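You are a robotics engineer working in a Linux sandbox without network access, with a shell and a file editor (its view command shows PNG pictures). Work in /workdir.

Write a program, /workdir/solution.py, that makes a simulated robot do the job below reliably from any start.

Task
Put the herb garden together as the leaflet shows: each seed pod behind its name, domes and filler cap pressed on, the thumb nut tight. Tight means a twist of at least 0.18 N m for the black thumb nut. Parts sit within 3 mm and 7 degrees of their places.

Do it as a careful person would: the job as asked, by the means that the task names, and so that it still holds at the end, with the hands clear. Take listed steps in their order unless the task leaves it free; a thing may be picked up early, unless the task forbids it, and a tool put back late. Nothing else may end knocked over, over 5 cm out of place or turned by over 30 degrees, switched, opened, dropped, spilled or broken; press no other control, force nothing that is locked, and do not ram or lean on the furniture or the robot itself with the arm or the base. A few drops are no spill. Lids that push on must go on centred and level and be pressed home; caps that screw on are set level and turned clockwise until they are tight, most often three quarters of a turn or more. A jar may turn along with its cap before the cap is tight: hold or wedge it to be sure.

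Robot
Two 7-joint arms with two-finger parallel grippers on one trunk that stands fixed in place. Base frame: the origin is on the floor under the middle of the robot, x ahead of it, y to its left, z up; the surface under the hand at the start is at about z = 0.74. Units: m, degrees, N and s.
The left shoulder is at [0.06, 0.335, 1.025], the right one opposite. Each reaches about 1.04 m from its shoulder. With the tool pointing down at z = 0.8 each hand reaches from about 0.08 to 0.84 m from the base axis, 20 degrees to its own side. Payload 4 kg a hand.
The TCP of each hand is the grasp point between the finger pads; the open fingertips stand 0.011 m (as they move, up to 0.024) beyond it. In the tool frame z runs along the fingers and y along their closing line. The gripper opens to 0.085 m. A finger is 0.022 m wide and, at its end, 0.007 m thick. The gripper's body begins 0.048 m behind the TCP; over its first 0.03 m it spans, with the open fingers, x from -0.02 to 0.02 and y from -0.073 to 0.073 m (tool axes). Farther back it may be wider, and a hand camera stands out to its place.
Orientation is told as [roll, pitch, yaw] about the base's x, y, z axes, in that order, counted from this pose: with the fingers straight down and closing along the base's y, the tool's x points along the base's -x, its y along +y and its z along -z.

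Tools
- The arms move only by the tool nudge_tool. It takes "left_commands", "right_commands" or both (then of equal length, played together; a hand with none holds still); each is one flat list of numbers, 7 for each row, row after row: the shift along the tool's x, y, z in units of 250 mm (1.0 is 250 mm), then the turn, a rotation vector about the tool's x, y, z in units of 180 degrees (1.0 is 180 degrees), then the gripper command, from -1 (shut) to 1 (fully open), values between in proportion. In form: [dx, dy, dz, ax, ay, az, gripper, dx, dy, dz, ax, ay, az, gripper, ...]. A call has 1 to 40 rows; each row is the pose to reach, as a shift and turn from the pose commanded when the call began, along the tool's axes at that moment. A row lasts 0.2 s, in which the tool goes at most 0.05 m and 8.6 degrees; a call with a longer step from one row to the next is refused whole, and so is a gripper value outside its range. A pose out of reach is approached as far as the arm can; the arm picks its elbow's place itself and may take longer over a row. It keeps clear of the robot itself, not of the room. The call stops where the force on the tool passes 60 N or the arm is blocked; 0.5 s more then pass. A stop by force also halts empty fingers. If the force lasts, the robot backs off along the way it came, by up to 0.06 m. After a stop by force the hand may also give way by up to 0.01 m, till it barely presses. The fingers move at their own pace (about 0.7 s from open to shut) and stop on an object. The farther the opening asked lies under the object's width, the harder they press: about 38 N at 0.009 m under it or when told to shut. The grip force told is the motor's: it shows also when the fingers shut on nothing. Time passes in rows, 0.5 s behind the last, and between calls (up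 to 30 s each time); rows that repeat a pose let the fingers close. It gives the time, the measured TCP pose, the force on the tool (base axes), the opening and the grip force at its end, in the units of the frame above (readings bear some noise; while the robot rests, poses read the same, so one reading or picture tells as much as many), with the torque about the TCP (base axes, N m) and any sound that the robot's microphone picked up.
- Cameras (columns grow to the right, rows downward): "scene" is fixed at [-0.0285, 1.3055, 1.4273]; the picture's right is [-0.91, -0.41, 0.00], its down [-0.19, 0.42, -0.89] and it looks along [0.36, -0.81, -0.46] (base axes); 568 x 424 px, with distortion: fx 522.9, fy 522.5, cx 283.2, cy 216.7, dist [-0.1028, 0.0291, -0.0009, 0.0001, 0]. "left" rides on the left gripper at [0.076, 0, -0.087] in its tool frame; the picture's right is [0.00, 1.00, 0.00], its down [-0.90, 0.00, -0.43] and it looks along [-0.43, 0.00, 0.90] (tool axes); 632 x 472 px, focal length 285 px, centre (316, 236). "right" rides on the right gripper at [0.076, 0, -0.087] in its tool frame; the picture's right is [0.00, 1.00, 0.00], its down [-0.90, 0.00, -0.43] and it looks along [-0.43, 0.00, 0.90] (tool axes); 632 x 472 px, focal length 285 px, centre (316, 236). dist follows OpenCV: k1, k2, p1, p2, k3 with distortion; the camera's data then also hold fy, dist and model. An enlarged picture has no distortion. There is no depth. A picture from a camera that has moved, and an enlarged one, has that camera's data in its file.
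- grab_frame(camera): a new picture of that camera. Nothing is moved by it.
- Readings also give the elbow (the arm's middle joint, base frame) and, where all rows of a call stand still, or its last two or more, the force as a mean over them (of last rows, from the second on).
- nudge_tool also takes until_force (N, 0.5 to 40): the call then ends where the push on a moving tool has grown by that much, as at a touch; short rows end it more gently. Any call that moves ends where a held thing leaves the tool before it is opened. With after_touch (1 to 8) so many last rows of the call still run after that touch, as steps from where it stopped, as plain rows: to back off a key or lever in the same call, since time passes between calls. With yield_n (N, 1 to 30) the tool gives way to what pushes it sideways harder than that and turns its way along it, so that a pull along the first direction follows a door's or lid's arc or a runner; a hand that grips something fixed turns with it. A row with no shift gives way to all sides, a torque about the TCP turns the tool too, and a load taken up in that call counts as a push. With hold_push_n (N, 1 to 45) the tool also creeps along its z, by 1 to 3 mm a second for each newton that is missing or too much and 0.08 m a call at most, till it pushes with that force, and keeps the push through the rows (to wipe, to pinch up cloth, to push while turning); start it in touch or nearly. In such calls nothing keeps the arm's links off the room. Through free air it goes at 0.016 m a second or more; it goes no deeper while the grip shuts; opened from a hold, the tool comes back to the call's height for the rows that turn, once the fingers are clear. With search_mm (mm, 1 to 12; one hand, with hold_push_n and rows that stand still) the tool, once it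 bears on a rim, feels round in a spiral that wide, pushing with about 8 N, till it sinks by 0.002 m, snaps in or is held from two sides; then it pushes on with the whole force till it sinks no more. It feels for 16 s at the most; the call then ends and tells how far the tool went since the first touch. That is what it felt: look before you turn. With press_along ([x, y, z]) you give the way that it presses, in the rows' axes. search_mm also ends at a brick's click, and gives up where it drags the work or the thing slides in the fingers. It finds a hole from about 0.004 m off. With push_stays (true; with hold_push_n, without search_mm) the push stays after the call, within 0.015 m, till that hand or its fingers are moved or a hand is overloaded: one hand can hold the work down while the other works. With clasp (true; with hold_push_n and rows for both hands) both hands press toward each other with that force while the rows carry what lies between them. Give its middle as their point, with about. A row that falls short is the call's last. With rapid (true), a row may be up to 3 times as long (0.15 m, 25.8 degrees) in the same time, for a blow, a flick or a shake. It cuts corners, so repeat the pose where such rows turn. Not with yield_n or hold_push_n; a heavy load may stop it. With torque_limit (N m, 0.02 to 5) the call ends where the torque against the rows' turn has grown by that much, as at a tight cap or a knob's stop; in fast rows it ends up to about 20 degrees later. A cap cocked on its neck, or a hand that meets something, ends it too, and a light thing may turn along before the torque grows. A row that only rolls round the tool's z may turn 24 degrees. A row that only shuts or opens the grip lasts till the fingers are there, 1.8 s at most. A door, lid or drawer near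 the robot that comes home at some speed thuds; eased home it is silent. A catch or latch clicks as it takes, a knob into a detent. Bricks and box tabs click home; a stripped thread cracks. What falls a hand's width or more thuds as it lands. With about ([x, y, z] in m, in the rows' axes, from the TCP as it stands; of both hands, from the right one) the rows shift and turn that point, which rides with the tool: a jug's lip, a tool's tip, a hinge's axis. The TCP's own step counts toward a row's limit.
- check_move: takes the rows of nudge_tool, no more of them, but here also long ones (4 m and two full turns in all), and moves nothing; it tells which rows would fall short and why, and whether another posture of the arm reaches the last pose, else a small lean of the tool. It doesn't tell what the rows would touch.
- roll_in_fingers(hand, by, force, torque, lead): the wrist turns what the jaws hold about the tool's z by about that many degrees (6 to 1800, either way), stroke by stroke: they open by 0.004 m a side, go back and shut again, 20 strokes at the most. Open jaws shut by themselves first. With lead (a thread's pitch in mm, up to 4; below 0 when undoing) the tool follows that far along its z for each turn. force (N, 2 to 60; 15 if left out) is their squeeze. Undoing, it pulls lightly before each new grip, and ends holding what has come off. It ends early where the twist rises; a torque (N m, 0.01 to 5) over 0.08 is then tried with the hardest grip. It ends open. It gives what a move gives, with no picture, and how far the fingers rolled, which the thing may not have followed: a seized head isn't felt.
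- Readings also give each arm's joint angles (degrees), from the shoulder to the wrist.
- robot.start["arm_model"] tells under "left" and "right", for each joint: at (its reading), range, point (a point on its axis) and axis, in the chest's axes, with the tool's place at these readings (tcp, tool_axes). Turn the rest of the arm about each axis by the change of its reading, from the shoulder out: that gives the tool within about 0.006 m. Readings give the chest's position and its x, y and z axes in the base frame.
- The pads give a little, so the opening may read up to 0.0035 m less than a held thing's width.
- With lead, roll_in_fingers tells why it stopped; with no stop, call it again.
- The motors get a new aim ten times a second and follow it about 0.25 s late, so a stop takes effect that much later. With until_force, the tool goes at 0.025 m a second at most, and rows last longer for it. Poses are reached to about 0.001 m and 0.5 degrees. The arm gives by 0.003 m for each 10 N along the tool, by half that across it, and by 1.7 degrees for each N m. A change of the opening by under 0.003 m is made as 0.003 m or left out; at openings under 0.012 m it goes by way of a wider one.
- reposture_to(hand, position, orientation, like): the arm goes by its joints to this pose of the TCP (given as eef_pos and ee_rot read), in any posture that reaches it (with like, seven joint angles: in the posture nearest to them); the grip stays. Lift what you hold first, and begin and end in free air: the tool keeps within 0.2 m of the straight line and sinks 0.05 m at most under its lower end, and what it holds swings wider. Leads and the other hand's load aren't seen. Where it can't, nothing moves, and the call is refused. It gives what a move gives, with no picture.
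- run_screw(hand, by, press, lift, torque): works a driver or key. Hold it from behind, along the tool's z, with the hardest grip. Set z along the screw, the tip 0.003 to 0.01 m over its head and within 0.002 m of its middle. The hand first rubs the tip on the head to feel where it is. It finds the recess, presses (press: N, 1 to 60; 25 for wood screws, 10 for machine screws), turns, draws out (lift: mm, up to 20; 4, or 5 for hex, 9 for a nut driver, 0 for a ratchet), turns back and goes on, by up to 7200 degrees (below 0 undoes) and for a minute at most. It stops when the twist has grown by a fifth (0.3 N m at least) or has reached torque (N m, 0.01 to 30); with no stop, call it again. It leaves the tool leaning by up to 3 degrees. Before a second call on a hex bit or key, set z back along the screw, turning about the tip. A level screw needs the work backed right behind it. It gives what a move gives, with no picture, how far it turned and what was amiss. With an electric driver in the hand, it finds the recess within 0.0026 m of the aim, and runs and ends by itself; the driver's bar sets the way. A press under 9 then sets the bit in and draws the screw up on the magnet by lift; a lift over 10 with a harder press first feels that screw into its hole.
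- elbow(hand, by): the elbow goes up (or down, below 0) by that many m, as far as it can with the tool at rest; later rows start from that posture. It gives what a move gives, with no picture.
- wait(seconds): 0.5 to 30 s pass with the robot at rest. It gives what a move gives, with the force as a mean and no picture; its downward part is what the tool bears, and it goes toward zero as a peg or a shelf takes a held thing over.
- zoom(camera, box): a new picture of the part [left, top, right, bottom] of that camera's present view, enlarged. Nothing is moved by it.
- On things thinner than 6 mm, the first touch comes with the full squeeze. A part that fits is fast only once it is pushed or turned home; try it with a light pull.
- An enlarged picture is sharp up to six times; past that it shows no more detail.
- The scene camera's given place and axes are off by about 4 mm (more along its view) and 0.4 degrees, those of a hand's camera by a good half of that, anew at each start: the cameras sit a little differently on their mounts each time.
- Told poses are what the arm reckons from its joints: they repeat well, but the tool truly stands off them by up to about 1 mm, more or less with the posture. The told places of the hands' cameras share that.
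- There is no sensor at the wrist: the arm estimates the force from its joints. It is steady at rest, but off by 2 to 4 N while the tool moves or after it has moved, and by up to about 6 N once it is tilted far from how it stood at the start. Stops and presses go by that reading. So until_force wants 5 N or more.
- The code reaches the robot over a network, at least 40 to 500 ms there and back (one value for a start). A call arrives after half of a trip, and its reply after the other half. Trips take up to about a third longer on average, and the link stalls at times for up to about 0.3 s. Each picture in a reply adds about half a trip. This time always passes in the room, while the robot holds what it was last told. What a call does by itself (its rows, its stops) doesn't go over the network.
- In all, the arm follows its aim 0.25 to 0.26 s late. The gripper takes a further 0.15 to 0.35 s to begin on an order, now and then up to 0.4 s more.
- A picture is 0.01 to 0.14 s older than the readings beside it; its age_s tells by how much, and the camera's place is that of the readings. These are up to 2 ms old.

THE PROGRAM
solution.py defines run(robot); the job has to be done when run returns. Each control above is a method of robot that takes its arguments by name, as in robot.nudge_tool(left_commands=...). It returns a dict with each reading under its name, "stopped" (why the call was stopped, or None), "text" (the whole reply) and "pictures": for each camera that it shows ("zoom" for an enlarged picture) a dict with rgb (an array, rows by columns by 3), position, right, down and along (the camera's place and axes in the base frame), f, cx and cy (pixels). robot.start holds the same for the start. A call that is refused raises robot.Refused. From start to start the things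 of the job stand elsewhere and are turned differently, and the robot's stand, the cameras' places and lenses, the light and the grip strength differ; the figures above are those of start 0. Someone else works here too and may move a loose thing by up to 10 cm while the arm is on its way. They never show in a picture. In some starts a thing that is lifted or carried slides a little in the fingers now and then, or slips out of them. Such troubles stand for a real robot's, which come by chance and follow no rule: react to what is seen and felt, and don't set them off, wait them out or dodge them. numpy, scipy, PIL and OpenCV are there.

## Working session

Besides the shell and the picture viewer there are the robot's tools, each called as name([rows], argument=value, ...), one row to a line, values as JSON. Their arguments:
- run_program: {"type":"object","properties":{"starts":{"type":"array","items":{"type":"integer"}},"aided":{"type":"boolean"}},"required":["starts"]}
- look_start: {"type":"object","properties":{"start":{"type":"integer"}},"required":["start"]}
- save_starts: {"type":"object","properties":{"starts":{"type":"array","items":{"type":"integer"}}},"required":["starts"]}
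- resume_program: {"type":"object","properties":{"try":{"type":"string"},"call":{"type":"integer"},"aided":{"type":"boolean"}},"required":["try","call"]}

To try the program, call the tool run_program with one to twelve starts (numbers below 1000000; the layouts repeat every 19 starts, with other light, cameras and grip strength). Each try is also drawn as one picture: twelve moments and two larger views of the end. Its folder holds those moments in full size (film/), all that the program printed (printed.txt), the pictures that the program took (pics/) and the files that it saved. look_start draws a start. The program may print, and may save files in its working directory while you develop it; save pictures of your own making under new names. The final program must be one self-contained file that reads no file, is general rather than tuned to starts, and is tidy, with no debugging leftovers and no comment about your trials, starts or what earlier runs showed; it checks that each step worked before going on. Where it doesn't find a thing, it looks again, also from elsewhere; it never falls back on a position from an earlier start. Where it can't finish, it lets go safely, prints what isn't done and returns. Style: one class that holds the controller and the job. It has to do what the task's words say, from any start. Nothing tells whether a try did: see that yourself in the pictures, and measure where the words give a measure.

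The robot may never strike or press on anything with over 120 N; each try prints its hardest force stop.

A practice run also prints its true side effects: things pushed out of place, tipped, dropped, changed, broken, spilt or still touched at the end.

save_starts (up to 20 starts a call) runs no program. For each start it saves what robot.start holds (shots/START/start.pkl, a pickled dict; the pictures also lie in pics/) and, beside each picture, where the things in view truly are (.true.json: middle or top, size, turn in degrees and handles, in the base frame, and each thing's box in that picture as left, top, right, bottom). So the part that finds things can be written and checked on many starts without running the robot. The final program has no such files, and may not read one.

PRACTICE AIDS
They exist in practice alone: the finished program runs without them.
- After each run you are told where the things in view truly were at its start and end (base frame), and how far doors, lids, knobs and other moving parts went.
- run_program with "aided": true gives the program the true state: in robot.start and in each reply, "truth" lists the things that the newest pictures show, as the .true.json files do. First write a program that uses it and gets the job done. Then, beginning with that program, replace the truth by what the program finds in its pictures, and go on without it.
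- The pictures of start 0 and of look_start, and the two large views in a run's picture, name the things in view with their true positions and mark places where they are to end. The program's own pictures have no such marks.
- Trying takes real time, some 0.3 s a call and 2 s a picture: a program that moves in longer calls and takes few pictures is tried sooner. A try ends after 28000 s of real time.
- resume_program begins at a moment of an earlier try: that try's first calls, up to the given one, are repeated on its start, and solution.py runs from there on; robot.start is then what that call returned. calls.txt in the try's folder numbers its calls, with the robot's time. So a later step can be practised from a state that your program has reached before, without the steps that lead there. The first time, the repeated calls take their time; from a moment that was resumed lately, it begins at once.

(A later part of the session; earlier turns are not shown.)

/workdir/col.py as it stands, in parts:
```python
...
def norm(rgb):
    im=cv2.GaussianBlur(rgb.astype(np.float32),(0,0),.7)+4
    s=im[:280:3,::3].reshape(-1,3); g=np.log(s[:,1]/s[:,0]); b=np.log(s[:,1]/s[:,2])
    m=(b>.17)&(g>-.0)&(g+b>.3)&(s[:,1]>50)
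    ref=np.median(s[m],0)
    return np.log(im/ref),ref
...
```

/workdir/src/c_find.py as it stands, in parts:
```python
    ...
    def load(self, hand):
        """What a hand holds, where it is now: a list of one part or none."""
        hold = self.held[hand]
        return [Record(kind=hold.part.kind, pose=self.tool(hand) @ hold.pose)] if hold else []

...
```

View /workdir/v/m1.png

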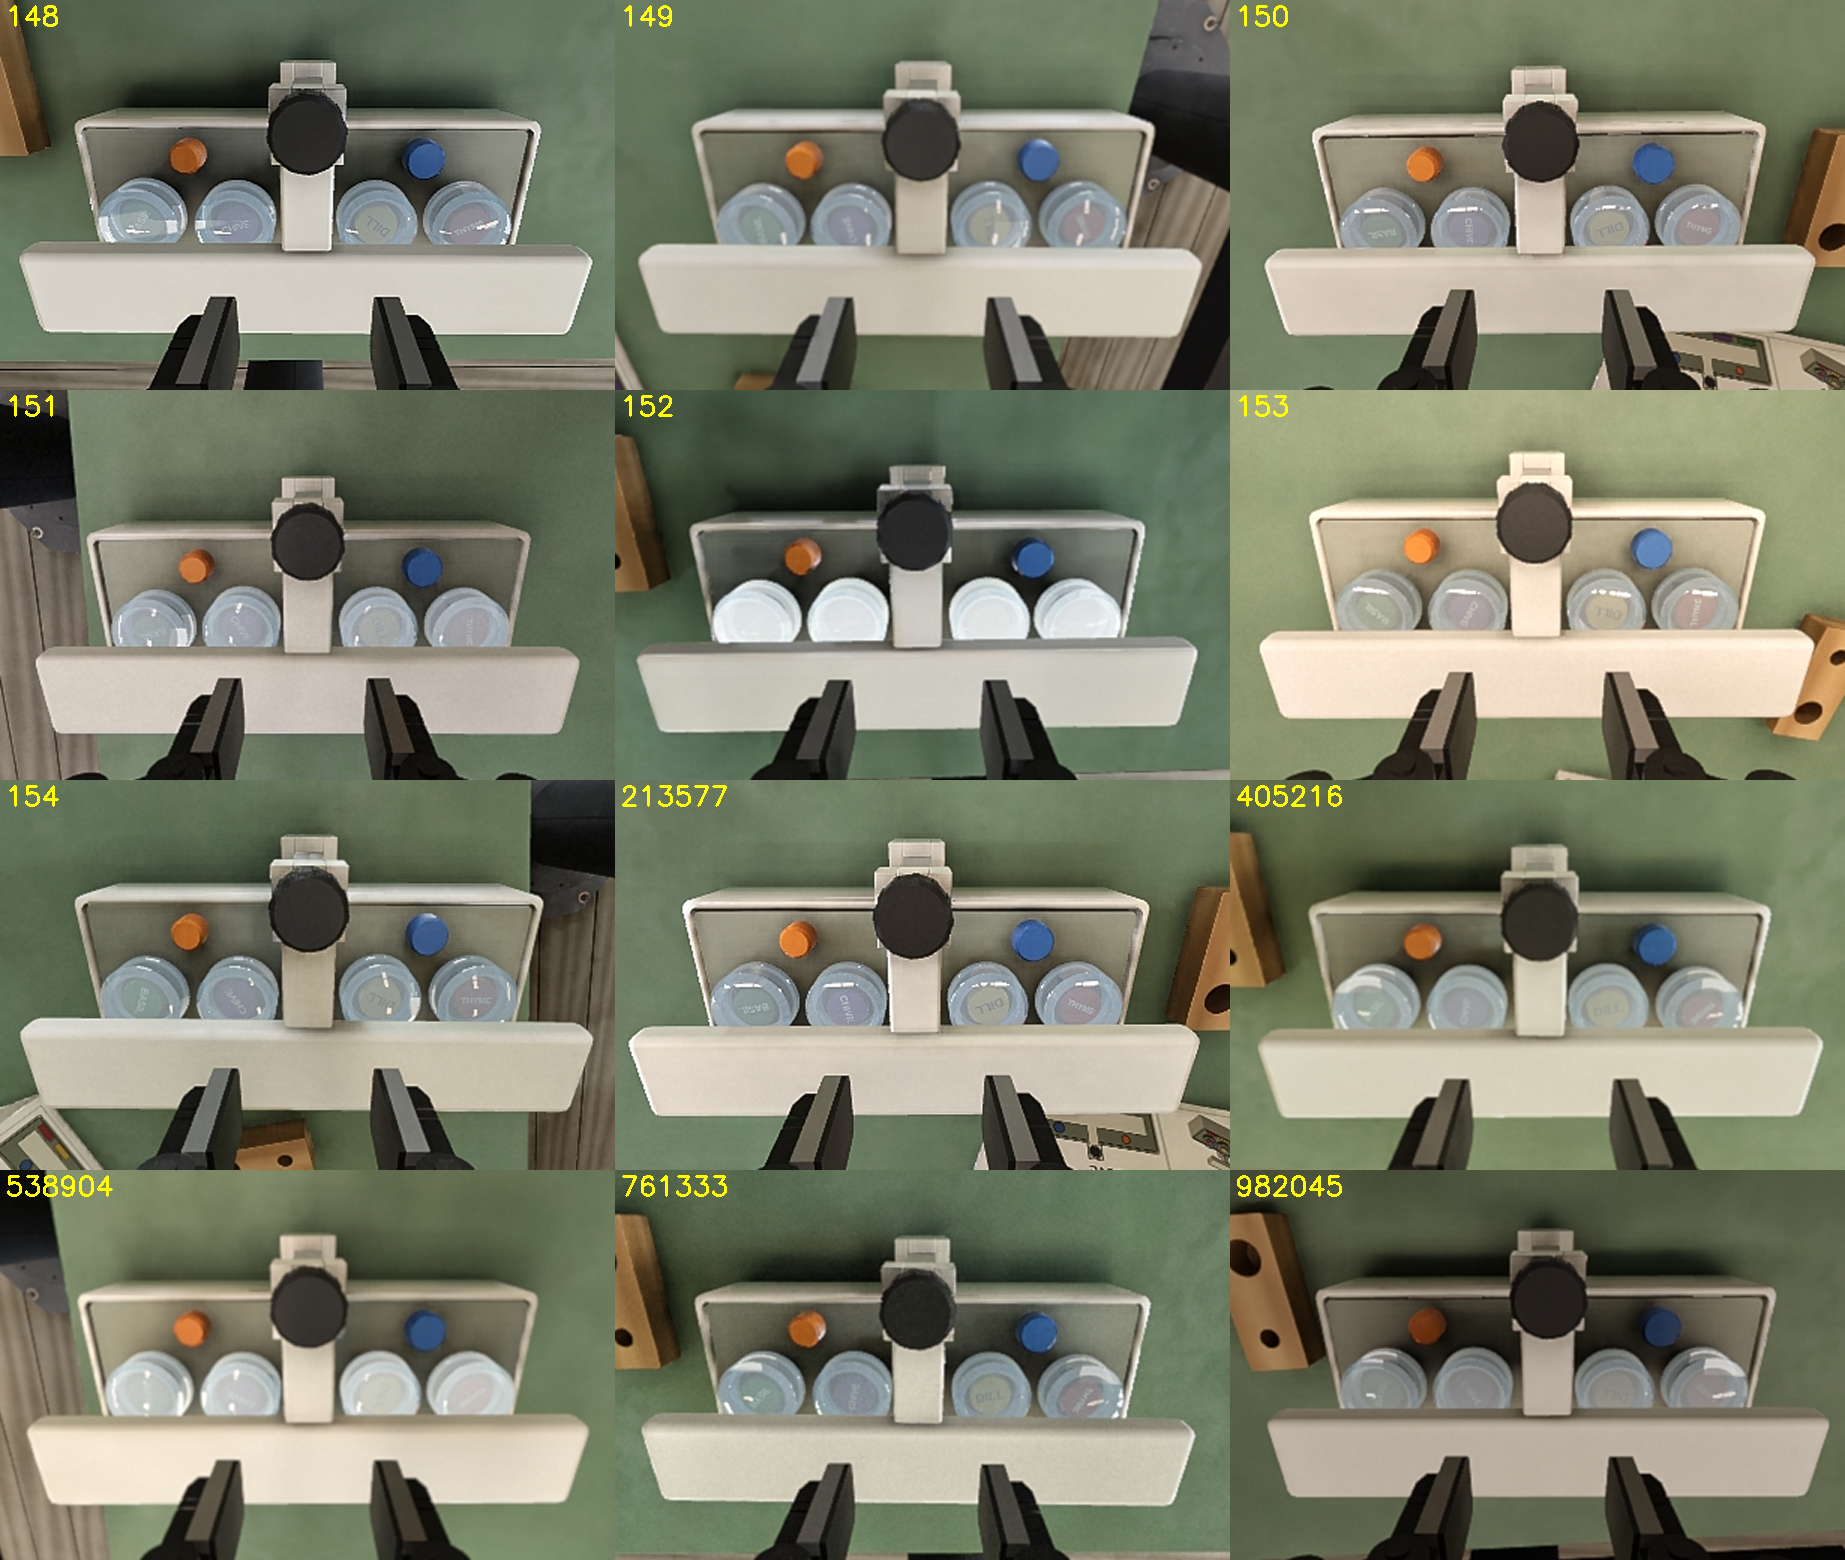

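View /workdir/runs/060_start154/film.png

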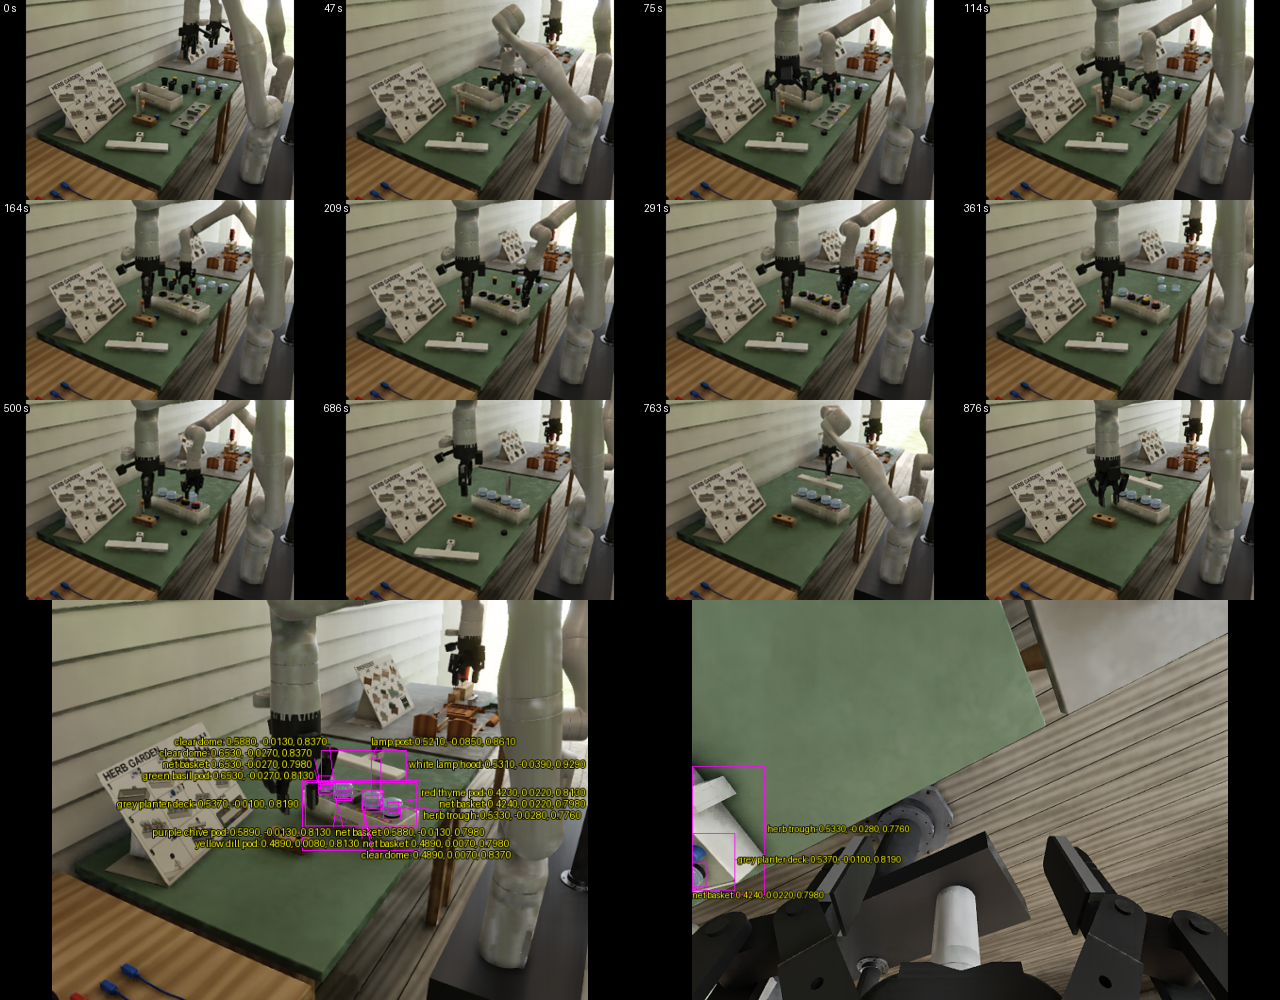

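```bash
cd /workdir; cat > meas2.py <<'E'
import numpy as np
T="""136 553,42,-91 535,42 529,158 528,94 526,-8 524,-74 573,124 611,41 563,42,-91
137 528,77,-86 509,77 494,191 498,126 507,26 508,-40 540,162 587,81 539,78,-86
138 506,-79,-87 488,-79 476,37 479,-28 483,-130 488,-195 520,6 565,-76 517,-80,-86
139 539,-68,93 558,-67 574,-181 568,-115 563,-17 561,50 527,-152 480,-71 528,-69,93
140 554,-63,4 556,-82 441,-99 507,-93 607,-88 672,-82 471,-52 550,-5 553,-52,4
141 537,-27,-91 518,-26 513,89 511,25 511,-74 510,-141 556,57 596,-28 548,-27,-91
142 499,-58,-86 482,-59 464,57 470,-9 477,-111 482,-174 512,27 558,-54 510,-57,-86
143 463,102,-90 444,103 436,218 436,154 437,52 436,-12 480,186 521,102 474,101,-89
144 495,-78,-93 477,-77 476,40 470,-27 467,-125 460,-191 517,5 553,-81 506,-79,-92
145 530,49,-5 529,32 415,35 481,29 nan,nan 645,13 451,76 535,108 532,60,-4
146 555,21,-84 537,19 519,134 525,69 532,-32 541,-99 565,105 614,27 566,23,-84
147 490,-108,-18 484,-127 371,-99 435,-118 529,-149 592,-172 417,-66 508,-53 494,-98,-18
148 570,-56,-91 552,-55 547,62 543,-5 543,-104 541,-170 589,28 629,-56 581,-56,-91
149 513,3,-175 512,21 627,41 563,35 463,25 397,20 599,-7 518,-55 515,-8,-176
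150 562,-22,92 582,-22 594,-137 592,-73 589,28 587,94 548,-105 504,-24 551,-23,91
151 550,-39,7 553,-56 439,-79 503,-68 604,-57 670,-52 466,-30 543,20 548,-28,6
152 494,92,-91 476,92 471,209 470,143 466,42 465,-23 515,174 552,90 505,91,-91
153 564,52,101 583,55 611,-57 600,9 580,106 568,169 563,-33 507,41 554,50,101
154 533,-28,168 537,-10 653,-27 589,-13 489,8 423,22 610,-63 521,-85 531,-39,167
213577 570,-19,90 590,-20 597,-134 598,-69 597,32 599,97 553,-102 511,-19 559,-19,90
405216 564,35,-90 545,35 536,152 536,87 538,-15 535,-82 581,118 622,34 575,34,-90
538904 553,-62,4 555,-80 440,-96 506,-93 607,-85 671,-81 469,-49 549,-4 552,-51,4
761333 554,44,-91 537,45 529,161 529,94 529,-5 525,-71 574,127 613,44 565,45,-91
982045 497,-84,-93 477,-82 477,36 473,-29 465,-131 462,-197 519,0 555,-87 507,-84,-93"""
nom=np.array([(0,-18.5),(-116,-7.9),(-50.4,-7.9),(50.4,-7.9),(116,-7.9),(-83,36),(0,58.5),(0,11)])
E=[];Y=[]
for l in T.split('\n'):
    s,*p=l.split(); p=[np.array(list(map(float,q.split(',')))) for q in p]
    a=np.radians(p[0][2]); R=np.array([[np.cos(a),-np.sin(a)],[np.sin(a),np.cos(a)]])
    base=[p[0],*[p[1]]*5,p[0],p[0]]
    E.append([np.linalg.norm((q[:2]-b[:2])@R-n) for q,b,n in zip(p[1:],base,nom)]); Y.append(abs(p[8][2]-p[0][2]))
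print(len(E),'tries; worst mm:',dict(zip('deck basil chive dill thyme dipstick post hood'.split(),np.nanmax(E,0).round(1).tolist())),'hood yaw',max(Y))
E
python meas2.py; grep -c 'DEV' solution.py; awk 'length>120' solution.py | wc -l; cmp solution.py runs/059_start136/solution.py && echo same-as-tried
```

```text
24 tries; worst mm: {'deck': 1.8, 'basil': 2.5, 'chive': 2.9, 'dill': 2.9, 'thyme': 3.4, 'dipstick': 2.0, 'post': 1.1, 'hood': 1.6} hood yaw 1.0
0
0
same-as-tried
```

```bash
cd /workdir; cat >> meas2.py <<'E'
for l,e in zip(T.split('\n'),E):
    if np.nanmax(e)>2.3: print(l.split()[0],np.round(e,1))
E
python meas2.py; f=$(find shots -name '*.true.json' | head -1); echo $f; head -c 900 $f; echo; find runs/059_start144 -name '*true*' | head; ls runs/059_start144/film runs/059_start144/pics | tail -8; tail -2 runs/059_start144/calls.txt
```

```text
24 tries; worst mm: {'deck': 1.8, 'basil': 2.5, 'chive': 2.9, 'dill': 2.9, 'thyme': 3.4, 'dipstick': 2.0, 'post': 1.1, 'hood': 1.6} hood yaw 1.0
137 [1.4 1.5 0.8 2.4 1.4 0.9 0.6 0.2]
139 [0.5 2.5 2.  0.8 1.4 0.6 0.6 0.4]
141 [0.8 1.4 0.5 2.9 2.1 0.8 0.5 0.2]
144 [0.5 1.1 1.9 2.  3.4 1.  0.4 0.4]
145 [1.6 2.4 2.9 nan 1.5 1.8 0.7 1. ]
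146 [0.4 2.  1.3 2.4 1.8 0.9 0.8 0.9]
151 [1.6 1.  2.2 0.7 2.5 0.4 0.9 0.7]
405216 [0.5 1.5 1.9 1.  2.3 0.  1.1 1. ]
982045 [1.8 2.5 2.6 1.7 1.1 2.  0.4 1.1]
shots/1096/pics/000_scene.true.json
{"time_s": 0.0, "things": [{"name": "herb trough", "centre": [0.635, -0.007, 0.776], "size": [0.33, 0.157, 0.072], "yaw": -84.0, "tilt": 0, "foot_top_z": [0.74, 0.812], "box": [214, 176, 278, 248]}, {"name": "grey planter deck", "centre": [0.449, -0.082, 0.755], "size": [0.316, 0.106, 0.03], "yaw": 83.0, "tilt": 0, "foot_top_z": [0.74, 0.77], "box": [286, 191, 331, 236]}, {"name": "net basket", "centre": [0.439, -0.503, 0.768], "size": [0.047, 0.047, 0.056], "yaw": -141.0, "tilt": 0, "foot_top_z": [0.74, 0.796], "box": [299, 152, 313, 170]}, {"name": "green basil pod", "centre": [0.575, -0.292, 0.767], "size": [0.03, 0.03, 0.054], "yaw": -127.0, "tilt": 0, "foot_top_z": [0.74, 0.794], "box": [261, 170, 271, 188]}, {"name": "net basket", "centre": [0.556, -0.497, 0.768], "size": [0.047, 0.047, 0.056], "yaw": 110.0, "tilt": 0, "foot_top_z": [0.74, 0.796], "box": [266, 152, 280, 170]}, {"na
362_zoom.json
362_zoom.png
422_right.json
422_right.png
424_right.json
424_right.png
439_right.json
439_right.png
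391 682.4 s grab_frame
392 686.4 s nudge_tool
```

```bash
cd /workdir; cat > meas3.py <<'E'
import numpy as np,io,contextlib
with contextlib.redirect_stdout(io.StringIO()): from meas2 import T,nom
B="""529,158 528,93 526,-8 525,-74
494,192 498,126 506,26 508,-40
475,36 478,-29 484,-130 487,-195
573,-182 568,-116 563,-17 560,50
442,-98 507,-93 606,-88 672,-83
513,90 512,24 511,-75 509,-141
465,57 470,-9 477,-110 483,-175
436,219 436,153 436,52 437,-13
476,40 471,-27 466,-125 461,-191
414,35 480,29 579,20 645,12
518,134 525,68 532,-31 541,-98
371,-98 435,-118 530,-149 593,-172
546,62 544,-5 543,-104 542,-170
627,40 562,35 463,25 397,19
594,-137 592,-72 589,29 587,94
439,-79 504,-69 603,-58 669,-51
471,209 470,143 467,41 465,-23
612,-57 600,8 581,106 568,170
653,-27 588,-13 489,7 424,22
597,-135 597,-69 598,31 599,97
537,152 536,86 538,-15 536,-81
440,-96 506,-92 606,-85 672,-81
530,162 529,95 528,-6 526,-71
477,35 473,-30 465,-131 463,-197"""
P=lambda l:[np.array(list(map(float,q.split(',')))) for q in l]
dk,bs,pd,pt,pb=[],[],[],[],[]
for l,b in zip(T.split('\n'),B.split('\n')):
    p=P(l.split()[1:]); b=np.array(P(b.split())); pods=np.array(p[2:6])
    a=np.radians(p[0][2]); R=np.array([[np.cos(a),-np.sin(a)],[np.sin(a),np.cos(a)]])
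    dk.append((p[1]-p[0][:2])@R-nom[0]); bs.append((b-p[1])@R-nom[1:5]); pd.append((pods-p[1])@R-nom[1:5])
    pt.append((pods-p[0][:2])@R-nom[1:5]-nom[0]); pb.append((pods-b)@R)
np.set_printoptions(precision=2,suppress=True,linewidth=150)
for n,v in dict(deck_in_trough=dk,basket_in_deck=bs,pod_in_basket=pb,pod_in_deck=pd,pod_in_trough=pt).items():
    v=np.array(v); r=np.linalg.norm(v,axis=-1)
    print(n,'mean',np.nanmean(v,0).ravel(),'\n   sd',np.nanstd(v,0).ravel(),'max',np.nanmax(r).round(1),'>3:',int((r>3).sum()),'>2.5:',int((r>2.5).sum()))
E
python meas3.py; ls start0/pics; cat start0/pics/000_scene.json | head -c 600
```

```text
deck_in_trough mean [-0.25 -0.01] 
   sd [0.62 0.94] max 1.8 >3: 0 >2.5: 0
basket_in_deck mean [-0.09  0.2   0.33  0.13 -0.3  -0.06  0.05 -0.52] 
   sd [0.69 0.8  0.71 0.82 0.81 0.97 0.78 0.89] max 2.6 >3: 0 >2.5: 1
pod_in_basket mean [ 0.18 -0.12 -0.28 -0.13  0.07  0.14 -0.05 -0.29] 
   sd [0.62 0.66 0.72 0.54 0.69 0.64 0.6  0.74] max 1.4 >3: 0 >2.5: 0
pod_in_deck mean [ 0.09  0.08  0.05  0.   -0.26  0.07  0.   -0.81] 
   sd [1.   1.29 1.31 1.08 0.96 1.12 0.98 1.16] max 3.4 >3: 1 >2.5: 5
pod_in_trough mean [-0.15  0.07 -0.2  -0.01 -0.54 -0.01 -0.25 -0.82] 
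   sd [1.12 1.4  1.51 1.34 1.16 1.35 1.27 1.4 ] max 4.0 >3: 7 >2.5: 19
000_left.json
000_left.png
000_right.json
000_right.png
000_scene.json
000_scene.png
{"position": [-0.0285, 1.3055, 1.4273], "right": [-0.9136, -0.4067, 0.0], "down": [-0.1872, 0.4205, -0.8878], "along": [0.3611, -0.811, -0.4603], "f": 522.9, "cx": 283.2, "cy": 216.7, "fy": 522.5, "dist": [-0.1028, 0.0291, -0.0009, 0.0001, 0], "model": "radial", "age_s": 0.055}
```

View /workdir/start0/pics/000_right.png

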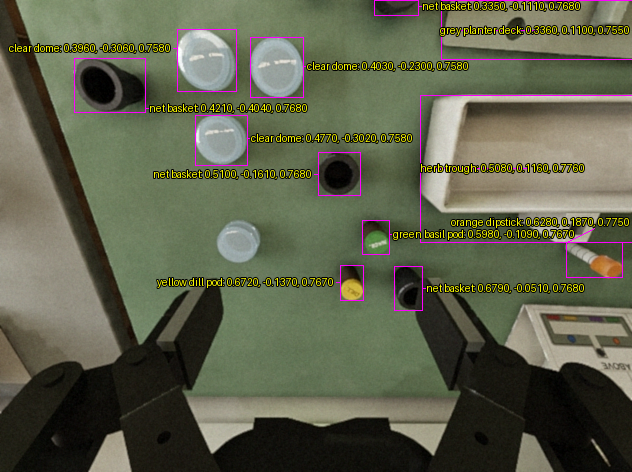

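```bash
cd /workdir; cat > meas4.py <<'E'
import numpy as np,io,contextlib
with contextlib.redirect_stdout(io.StringIO()): from meas3 import *
S="564,45 674,126 555,-88 650,-98 711,-78 549,-45 495,-52 588,130 506,-83 607,59 635,-7 569,-164 610,-18 694,51 595,0 678,-27 508,116 679,87 714,-75 595,0 563,45 711,-78 564,45 506,-83"
for l,s,d,b,q,t in zip(T.split('\n'),P(S.split()),dk,bs,pb,pt):
    p=P(l.split()[1:]); a=np.radians(p[0][2]); R=np.array([[np.cos(a),-np.sin(a)],[np.sin(a),np.cos(a)]])
    print(l.split()[0].rjust(6),int(p[0][2]),'drag',((p[0][:2]-s)@R).round(0),'deck',d.round(1),'baskets mean',b.mean(0).round(1),'pods-b mean',np.nanmean(q,0).round(1),'worst',np.nanmax(np.linalg.norm(t,axis=1)).round(1))
E
python meas4.py; cat src/z_dev.py; cat src/x_run.py src/x_state.py src/x_rest.py | head -60
```

```text
   136 -91 drag [  3. -11.] deck [0.3 0.5] baskets mean [-0.1 -0.1] pods-b mean [-0.2 -0.3] worst 1.3
   137 -86 drag [  39. -149.] deck [-1.3 -0.5] baskets mean [0.5 0.3] pods-b mean [0.3 0.2] worst 2.1
   138 -87 drag [-12. -48.] deck [-0.9  0.5] baskets mean [0.1 0.9] pods-b mean [-0.5  0.5] worst 2.9
   139 93 drag [ 36. 109.] deck [ 0.  -0.5] baskets mean [ 0.3 -0.1] pods-b mean [ 0.5 -0.5] worst 3.0
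   140 4 drag [-156.   26.] deck [ 0.7 -0.6] baskets mean [ 0.2 -0.6] pods-b mean [-0.  0.] worst 2.4
   141 -91 drag [-18. -12.] deck [-0.7 -0.5] baskets mean [-0.4  1.1] pods-b mean [-0.2 -0. ] worst 3.2
   142 -86 drag [6. 4.] deck [-0.2  1.5] baskets mean [-0.3 -0.3] pods-b mean [-0.  -0.5] worst 2.0
   143 -90 drag [  28. -125.] deck [-1.  -0.5] baskets mean [0.2 0.2] pods-b mean [-0.2  0. ] worst 2.1
   144 -93 drag [ -4. -11.] deck [-0.1  0.5] baskets mean [-0.8 -0.7] pods-b mean [ 0.  -0.2] worst 3.0
   145 -5 drag [-76. -17.] deck [0.5 1.5] baskets mean [ 1.2 -0. ] pods-b mean [0.6 0.4] worst 4.0
   146 -84 drag [-36. -77.] deck [0.1 0.4] baskets mean [-0.1 -0.1] pods-b mean [0.3 0.2] worst 2.4
   147 -18 drag [-92.  29.] deck [ 0.2 -1.4] baskets mean [0.6 0.5] pods-b mean [-0.4 -0.4] worst 3.1
   148 -91 drag [ 39. -39.] deck [-0.7  0.5] baskets mean [-0.6 -0.4] pods-b mean [ 0.  -0.2] worst 2.1
   149 -175 drag [184.  32.] deck [-0.6  0.5] baskets mean [-1.  -0.8] pods-b mean [-0.3 -0.5] worst 2.5
   150 92 drag [-21.  34.] deck [-0.7 -1.5] baskets mean [ 0.2 -0.6] pods-b mean [-0.5  0. ] worst 2.8
   151 7 drag [-129.    4.] deck [0.9 1.3] baskets mean [-0.3 -0.4] pods-b mean [0.3 0.2] worst 3.4
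   152 -91 drag [ 24. -14.] deck [0.3 0.5] baskets mean [-0.4  0.1] pods-b mean [-0.2 -0.3] worst 1.5
   153 101 drag [-12. 120.] deck [-0.7 -0.7] baskets mean [0.3 0.4] pods-b mean [0.1 0.5] worst 1.9
   154 168 drag [187.  -8.] deck [-0.2  0.1] baskets mean [0.  0.5] pods-b mean [ 0.1 -0.2] worst 2.0
213577 90 drag [-19.  25.] deck [-1.  -1.5] baskets mean [1.  0.2] pods-b mean [0.5 0. ] worst 2.6
405216 -90 drag [10.  1.] deck [-0.  -0.5] baskets mean [-0.5 -0.3] pods-b mean [-0.  -0.5] worst 2.8
538904 4 drag [-156.   27.] deck [0.7 0.4] baskets mean [ 0.4 -0.6] pods-b mean [-0.  -0.2] worst 1.9
761333 -91 drag [  1. -10.] deck [-0.7  1.5] baskets mean [ 0.2 -0.8] pods-b mean [ 0.3 -0.2] worst 2.5
982045 -93 drag [ 1. -9.] deck [-1.  -1.6] baskets mean [-0.9  0.3] pods-b mean [-0.5 -0.3] worst 3.6


import pickle, time, traceback, warnings; warnings.simplefilter('ignore')
class Dev(HerbGarden):
    n=0
    def __init__(s,robot):
        s.logf=open('log.txt','w'); s.T0=time.time(); s.truths={}; s.tag=''; s.ncall=0
        super().__init__(robot)
    def log(s,*a): print(f"{s.state['t']:.0f} c{s.ncall}",*a,file=s.logf,flush=True)
    def call(s,control,**kw):
        s.ncall+=1
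        try: r=super().call(control,**kw)
        except s.Setback as e: s.log('REFUSED',e); raise
        heard=[l for l in r['text'].split('\n') if l.startswith('heard')]
        if control=='nudge_tool':
            h='left' if 'left_commands' in kw else 'right'; o={k:v for k,v in kw.items() if 'commands' not in k and k!='press_along'}
            s.log('  .',h[0],len(kw[h+'_commands'])//7,o or '',(np.array(r[h+'_eef_pos'])*1000).round(1).tolist(),r[h+'_ee_rot'],'F',r[h+'_ft_force'],'Tz',r[h+'_wrist_torque'][2],'g',round(r[h+'_finger_gap']*1000,1),r[h+'_grip_force'],'q7',r[h+'_joint angles'][6],(r['stopped'] or '')[:110],heard or '')
        return r
    def make_view(s,hand,picture):
        v=super().make_view(hand,picture); v.n=s.n
        d=dict(picture); d['jpg']=cv2.imencode('.png',d.pop('rgb'))[1]
        hold=s.held[hand]
        pickle.dump(dict(hand=hand,picture=d,state={k:x for k,x in s.state.items() if k not in('pictures','arm_model')},mount=s.mount,tag=s.tag,mat=dict(s.mat_colour),
            parts=[(p.kind,p.pose,bool(p.place)) for p in s.parts],hold=hold and (hold.part.kind,hold.pose)),open(f'v{s.n:03d}.pkl','wb'))
        s.log('view',s.n,hand,s.tag); s.n+=1
        return v
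    def spy(s,hand):
        T={t['name'].split()[-1]:t for t in s.state.get('truth',[])}
        s.log('SPY',*[f"{k}{[round(x*1000) for x in T[k]['centre']]} y{T[k]['yaw']} t{T[k]['tilt']}" for k in('trough','post','hood','nut') if k in T])
def ps(p): return np.r_[p[:3,3],Rotation.from_matrix(p[:3,:3]).as_euler('xyz',degrees=True)].round(1).tolist()
def wrap(name,show=lambda s,a,r:''):
    f=getattr(HerbGarden,name)
    def w(s,*a,**k):
        old,s.tag=s.tag,name; t=time.time()
        try: r=f(s,*a,**k)
        except Exception as e: s.log(name,'RAISED',repr(e)[:150]); raise
        finally: s.tag=old
        s.log(name,show(s,a,r),f'({time.time()-t:.0f}s)'); return r
    setattr(Dev,name,w)
def tru(s,part):
    c=[t for t in s.state.get('truth',[]) if part.kind in t['name']]
    if not c: return ''
    top=np.vstack([b.corners for b in s.shapes[part.kind]]); mid=s.apply(part.pose,(top.max(0)+top.min(0))/2)
    t=min(c,key=lambda t:np.linalg.norm(np.array(t['centre'])*1000-mid))
    return f"err{(mid-np.array(t['centre'])*1000).round(1).tolist()} yaw{t['yaw']} tilt{t['tilt']}"
wrap('survey',lambda s,a,r:([(p.kind,ps(p.pose)) for p in s.parts],s.missing(),{h:ps(m) for h,m in s.mount.items()}))
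wrap('plan',lambda s,a,r:(a[0].kind,r and (r.hand,r.turn,r.lean,r.opening,round(float(r.cost),1),'' if r.place.base else (s.tipped(r.place.pose),ps(r.place.pose)[:3]))))
wrap('locate',lambda s,a,r:(a[0].kind,bool(r),s.scores,ps(a[0].pose),tru(s,a[0])))
wrap('relocate',lambda s,a,r:(a[0].kind,s.tipped(a[0].pose),ps(a[0].pose),tru(s,a[0])))
wrap('locate_held',lambda s,a,r:(ps(s.held[a[0]].pose),tru(s,s.held[a[0]].part)))
wrap('locate_top',lambda s,a,r:(a[1].kind,r,s.scores,ps(a[1].pose),tru(s,a[1])))
wrap('locate_trough',lambda s,a,r:(r,s.scores,ps(s.part('trough').pose),tru(s,s.part('trough'))))
wrap('relocate_trough',lambda s,a,r:(s.scores,ps(s.part('trough').pose),tru(s,s.part('trough'))))
wrap('is_seated',lambda s,a,r:(a[0].kind,bool(r),s.scores.tolist(),tru(s,a[0])))
wrap('locate_hood',lambda s,a,r:(round(float(r[1]),1),s.scores.tolist()))
wrap('resists',lambda s,a,r:r)
wrap('recover',lambda s,a,r:(s.missing(),[(p.kind,ps(p.pose),tru(s,p)) for p in s.parts if not p.place and(s.tipped(p.pose) or p.upset or p.pose[2,3]>750)]))
wrap('install',lambda s,a,r:a[0].kind+' ================')
for n in('unfold','make_room','let_go','inspect','pick','aim','insert','draw_near','tighten','press_home','straighten','retighten'): wrap(n)
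def run(robot):
    g=Dev(robot)
    try: g.run()
    except Exception:
        g.log(traceback.format_exc()); print(traceback.format_exc()[-150:])
STATE={'hand': 'right', 'parts': [('deck', [[0.9496, 0.3134, 0.0, 483.1715], [-0.3134, 0.9496, 0.0, -124.8441], [-0.0, -0.0, 1.0, 804.0], [0.0, 0.0, 0.0, 1.0]], True), ('trough', [[0.9496, 0.3134, 0.0, 483.1715], [-0.3134, 0.9496, 0.0, -124.8441], [-0.0, -0.0, 1.0, 740.0], [0.0, 0.0, 0.0, 1.0]], False), ('leaflet', [[0.0107, 0.9999, -0.0, 709.9554], [-0.9999, 0.0107, -0.0, 203.5314], [-0.0, 0.0, 1.0, 740.0], [0.0, 0.0, 0.0, 1.0]], False), ('hood', [[0.7625, 0.647, -0.0, 509.2876], [-0.647, 0.7625, -0.0, 325.1638], [-0.0, 0.0, 1.0, 740.0], [0.0, 0.0, 0.0, 1.0]], False), ('holder', [[-0.0014, 1.0, -0.0, 519.2476], [-1.0, -0.0014, -0.0, 145.5224], [-0.0, 0.0, 1.0, 740.0], [0.0, 0.0, 0.0, 1.0]], False), ('post', [[0.0009, 1.0, -0.0, 519.3987], [-1.0, 0.0009, -0.0, 144.9326], [-0.0, 0.0, 1.0, 746.0], [0.0, 0.0, 0.0, 1.0]], False), ('basil', [[0.9496, 0.3134, 0.0, 370.539], [-0.3134, 0.9496, 0.0, -95.9939], [-0.0, -0.0, 1.0, 786.0], [0.0, 0.0, 0.0, 1.0]], True), ('chive', [[0.9496, 0.3134, 0.0, 432.8346], [-0.3134, 0.9496, 0.0, -116.5517], [-0.0, -0.0, 1.0, 786.0], [0.0, 0.0, 0.0, 1.0]], True), ('dill', [[0.9496, 0.3134, 0.0, 528.557], [-0.3134, 0.9496, 0.0, -148.1405], [-0.0, -0.0, 1.0, 786.0], [0.0, 0.0, 0.0, 1.0]], True), ('thyme', [[0.9496, 0.3134, 0.0, 590.8526], [-0.3134, 0.9496, 0.0, -168.6984], [-0.0, -0.0, 1.0, 786.0], [0.0, 0.0, 0.0, 1.0]], True), ('basket', [[0.9496, 0.3134, 0.0, 528.557], [-0.3134, 0.9496, 0.0, -148.1405], [-0.0, -0.0, 1.0, 770.0], [0.0, 0.0, 0.0, 1.0]], True), ('basket', [[0.9496, 0.3134, 0.0, 590.8526], [-0.3134, 0.9496, 0.0, -168.6984], [-0.0, -0.0, 1.0, 770.0], [0.0, 0.0, 0.0, 1.0]], True), ('basket',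 [[0.9496, 0.3134, 0.0, 432.8346], [-0.3134, 0.9496, 0.0, -116.5517], [-0.0, -0.0, 1.0, 770.0], [0.0, 0.0, 0.0, 1.0]], True), ('basket', [[0.9496, 0.3134, 0.0, 370.539], [-0.3134, 0.9496, 0.0, -95.9939], [-0.0, -0.0, 1.0, 770.0], [0.0, 0.0, 0.0, 1.0]], True), ('dome', [[0.9496, 0.3134, 0.0, 528.557], [-0.3134, 0.9496, 0.0, -148.1405], [-0.0, -0.0, 1.0, 819.0], [0.0, 0.0, 0.0, 1.0]], True), ('dome', [[0.9496, 0.3134, 0.0, 432.8346], [-0.3134, 0.9496, 0.0, -116.5517], [-0.0, -0.0, 1.0, 819.0], [0.0, 0.0, 0.0, 1.0]], True), ('dome', [[0.9496, 0.3134, 0.0, 370.539], [-0.3134, 0.9496, 0.0, -95.9939], [-0.0, -0.0, 1.0, 819.0], [0.0, 0.0, 0.0, 1.0]], True), ('cap', [[1.0, 0.0, 0.0, 380.8157], [-0.0, 1.0, -0.0, 65.2766], [-0.0, 0.0, 1.0, 740.0], [0.0, 0.0, 0.0, 1.0]], False), ('dipstick', [[1.0, -0.0, 0.0, 429.4654], [0.0, 1.0, 0.0, 1.1064], [-0.0, -0.0, 1.0, 740.0], [0.0, 0.0, 0.0, 1.0]], False), ('nut', [[1.0, 0.0, -0.0, 306.112], [-0.0, 1.0, -0.0, 141.5091], [0.0, 0.0, 1.0, 740.0], [0.0, 0.0, 0.0, 1.0]], False), ('dome', [[-1.0, -0.0, 0.0, 451.7053], [-0.0, 1.0, 0.0, -379.42], [-0.0, 0.0, -1.0, 776.0], [0.0, 0.0, 0.0, 1.0]], False)], 'mount': {'left': [[1.0, -0.000122, 0.000547, 2.340356], [0.000122, 1.0, 0.000291, 2.848668], [-0.000547, -0.000291, 1.0, -0.008963], [0.0, 0.0, 0.0, 1.0]], 'right': [[1.0, -0.00043, -4.6e-05, 2.110364], [0.00043, 0.999999, -0.001586, -1.156439], [4.7e-05, 0.001586, 0.999999, -2.481026], [0.0, 0.0, 0.0, 1.0]]}, 'mat': {'left': [4.205645561218262, 4.339169502258301, 4.0763397216796875], 'right': [4.692338943481445, 4.8581461906433105, 4.650529861450195]}}
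def restore(s):
    s.parts=[Record(kind=k,pose=np.array(p),place=None,upset=False,seated=pl) for k,p,pl in STATE['parts']]
    s.mount={h:np.array(m) for h,m in STATE['mount'].items()}; s.mat_colour={h:np.array(m) for h,m in STATE['mat'].items()}
    s.steps=s.places(HERBS); s.working=STATE['hand']; s.mat=np.float32([(300,-600),(900,-600),(900,600),(300,600)])
    for pl in s.steps:
        pl.base=s.part(pl.on); want=pl.base.pose@pl.pose; pl.hand=s.working; pl.snaps=-1
        c=[p for p in s.parts if p.kind==pl.kind and p.seated and not p.place]
        if c:
            p=min(c,key=lambda p:np.linalg.norm((p.pose-want)[:3,3])); p.place=pl; pl.part=p; pl.pose=np.linalg.inv(pl.base.pose)@p.pose
    pics={h:s.call('grab_frame',camera=h)['pictures'][h] for h in HANDS}; s.robot.start['pictures']=pics
    s.opening={h:s.gap(h) for h in HANDS}

def run(robot):
    g=Dev(robot); restore(g)
    for p in g.parts:
        if not p.place and g.tipped(p.pose): p.upset=True
    try:
        for place in [p for p in g.steps if not p.part][:2]:
            g.persist(lambda: g.install(place), g.recover)
        g.withdraw(); print('done')
    except Exception:
        g.log(traceback.format_exc()); print(traceback.format_exc()[-150:])
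```

```bash
cd /workdir; python - <<'E'
import glob,pickle,os
out=[]
for d in sorted(glob.glob('runs/*')):
    fs=sorted(glob.glob(d+'/v*.pkl'))
    if len(fs)>80:
        try: s=pickle.load(open(fs[-1],'rb'))['state']
        except Exception as e: continue
        if 'truth' in s: out.append(os.path.basename(d)+f'({len(fs)})')
print(out)
E
```

```text
['014_start0(143)', '015_start20(426)', '015_start21(116)', '015_start23(90)', '015_start26(90)', '015_start27(101)', '015_start30(90)', '015_start32(210)', '015_start34(119)', '015_start35(170)', '015_start36(104)', '015_start37(132)', '017_start38(92)', '017_start39(98)', '017_start41(92)', '017_start48(92)', '017_start50(92)', '017_start53(92)', '018_start39(92)', '018_start43(100)', '018_start44(92)', '018_start47(92)', '018_start51(97)', '018_start54(92)', '018_start56(94)', '019_start20(375)', '019_start23(496)', '019_start37(253)', '020_start20(329)', '020_start37(189)']
```

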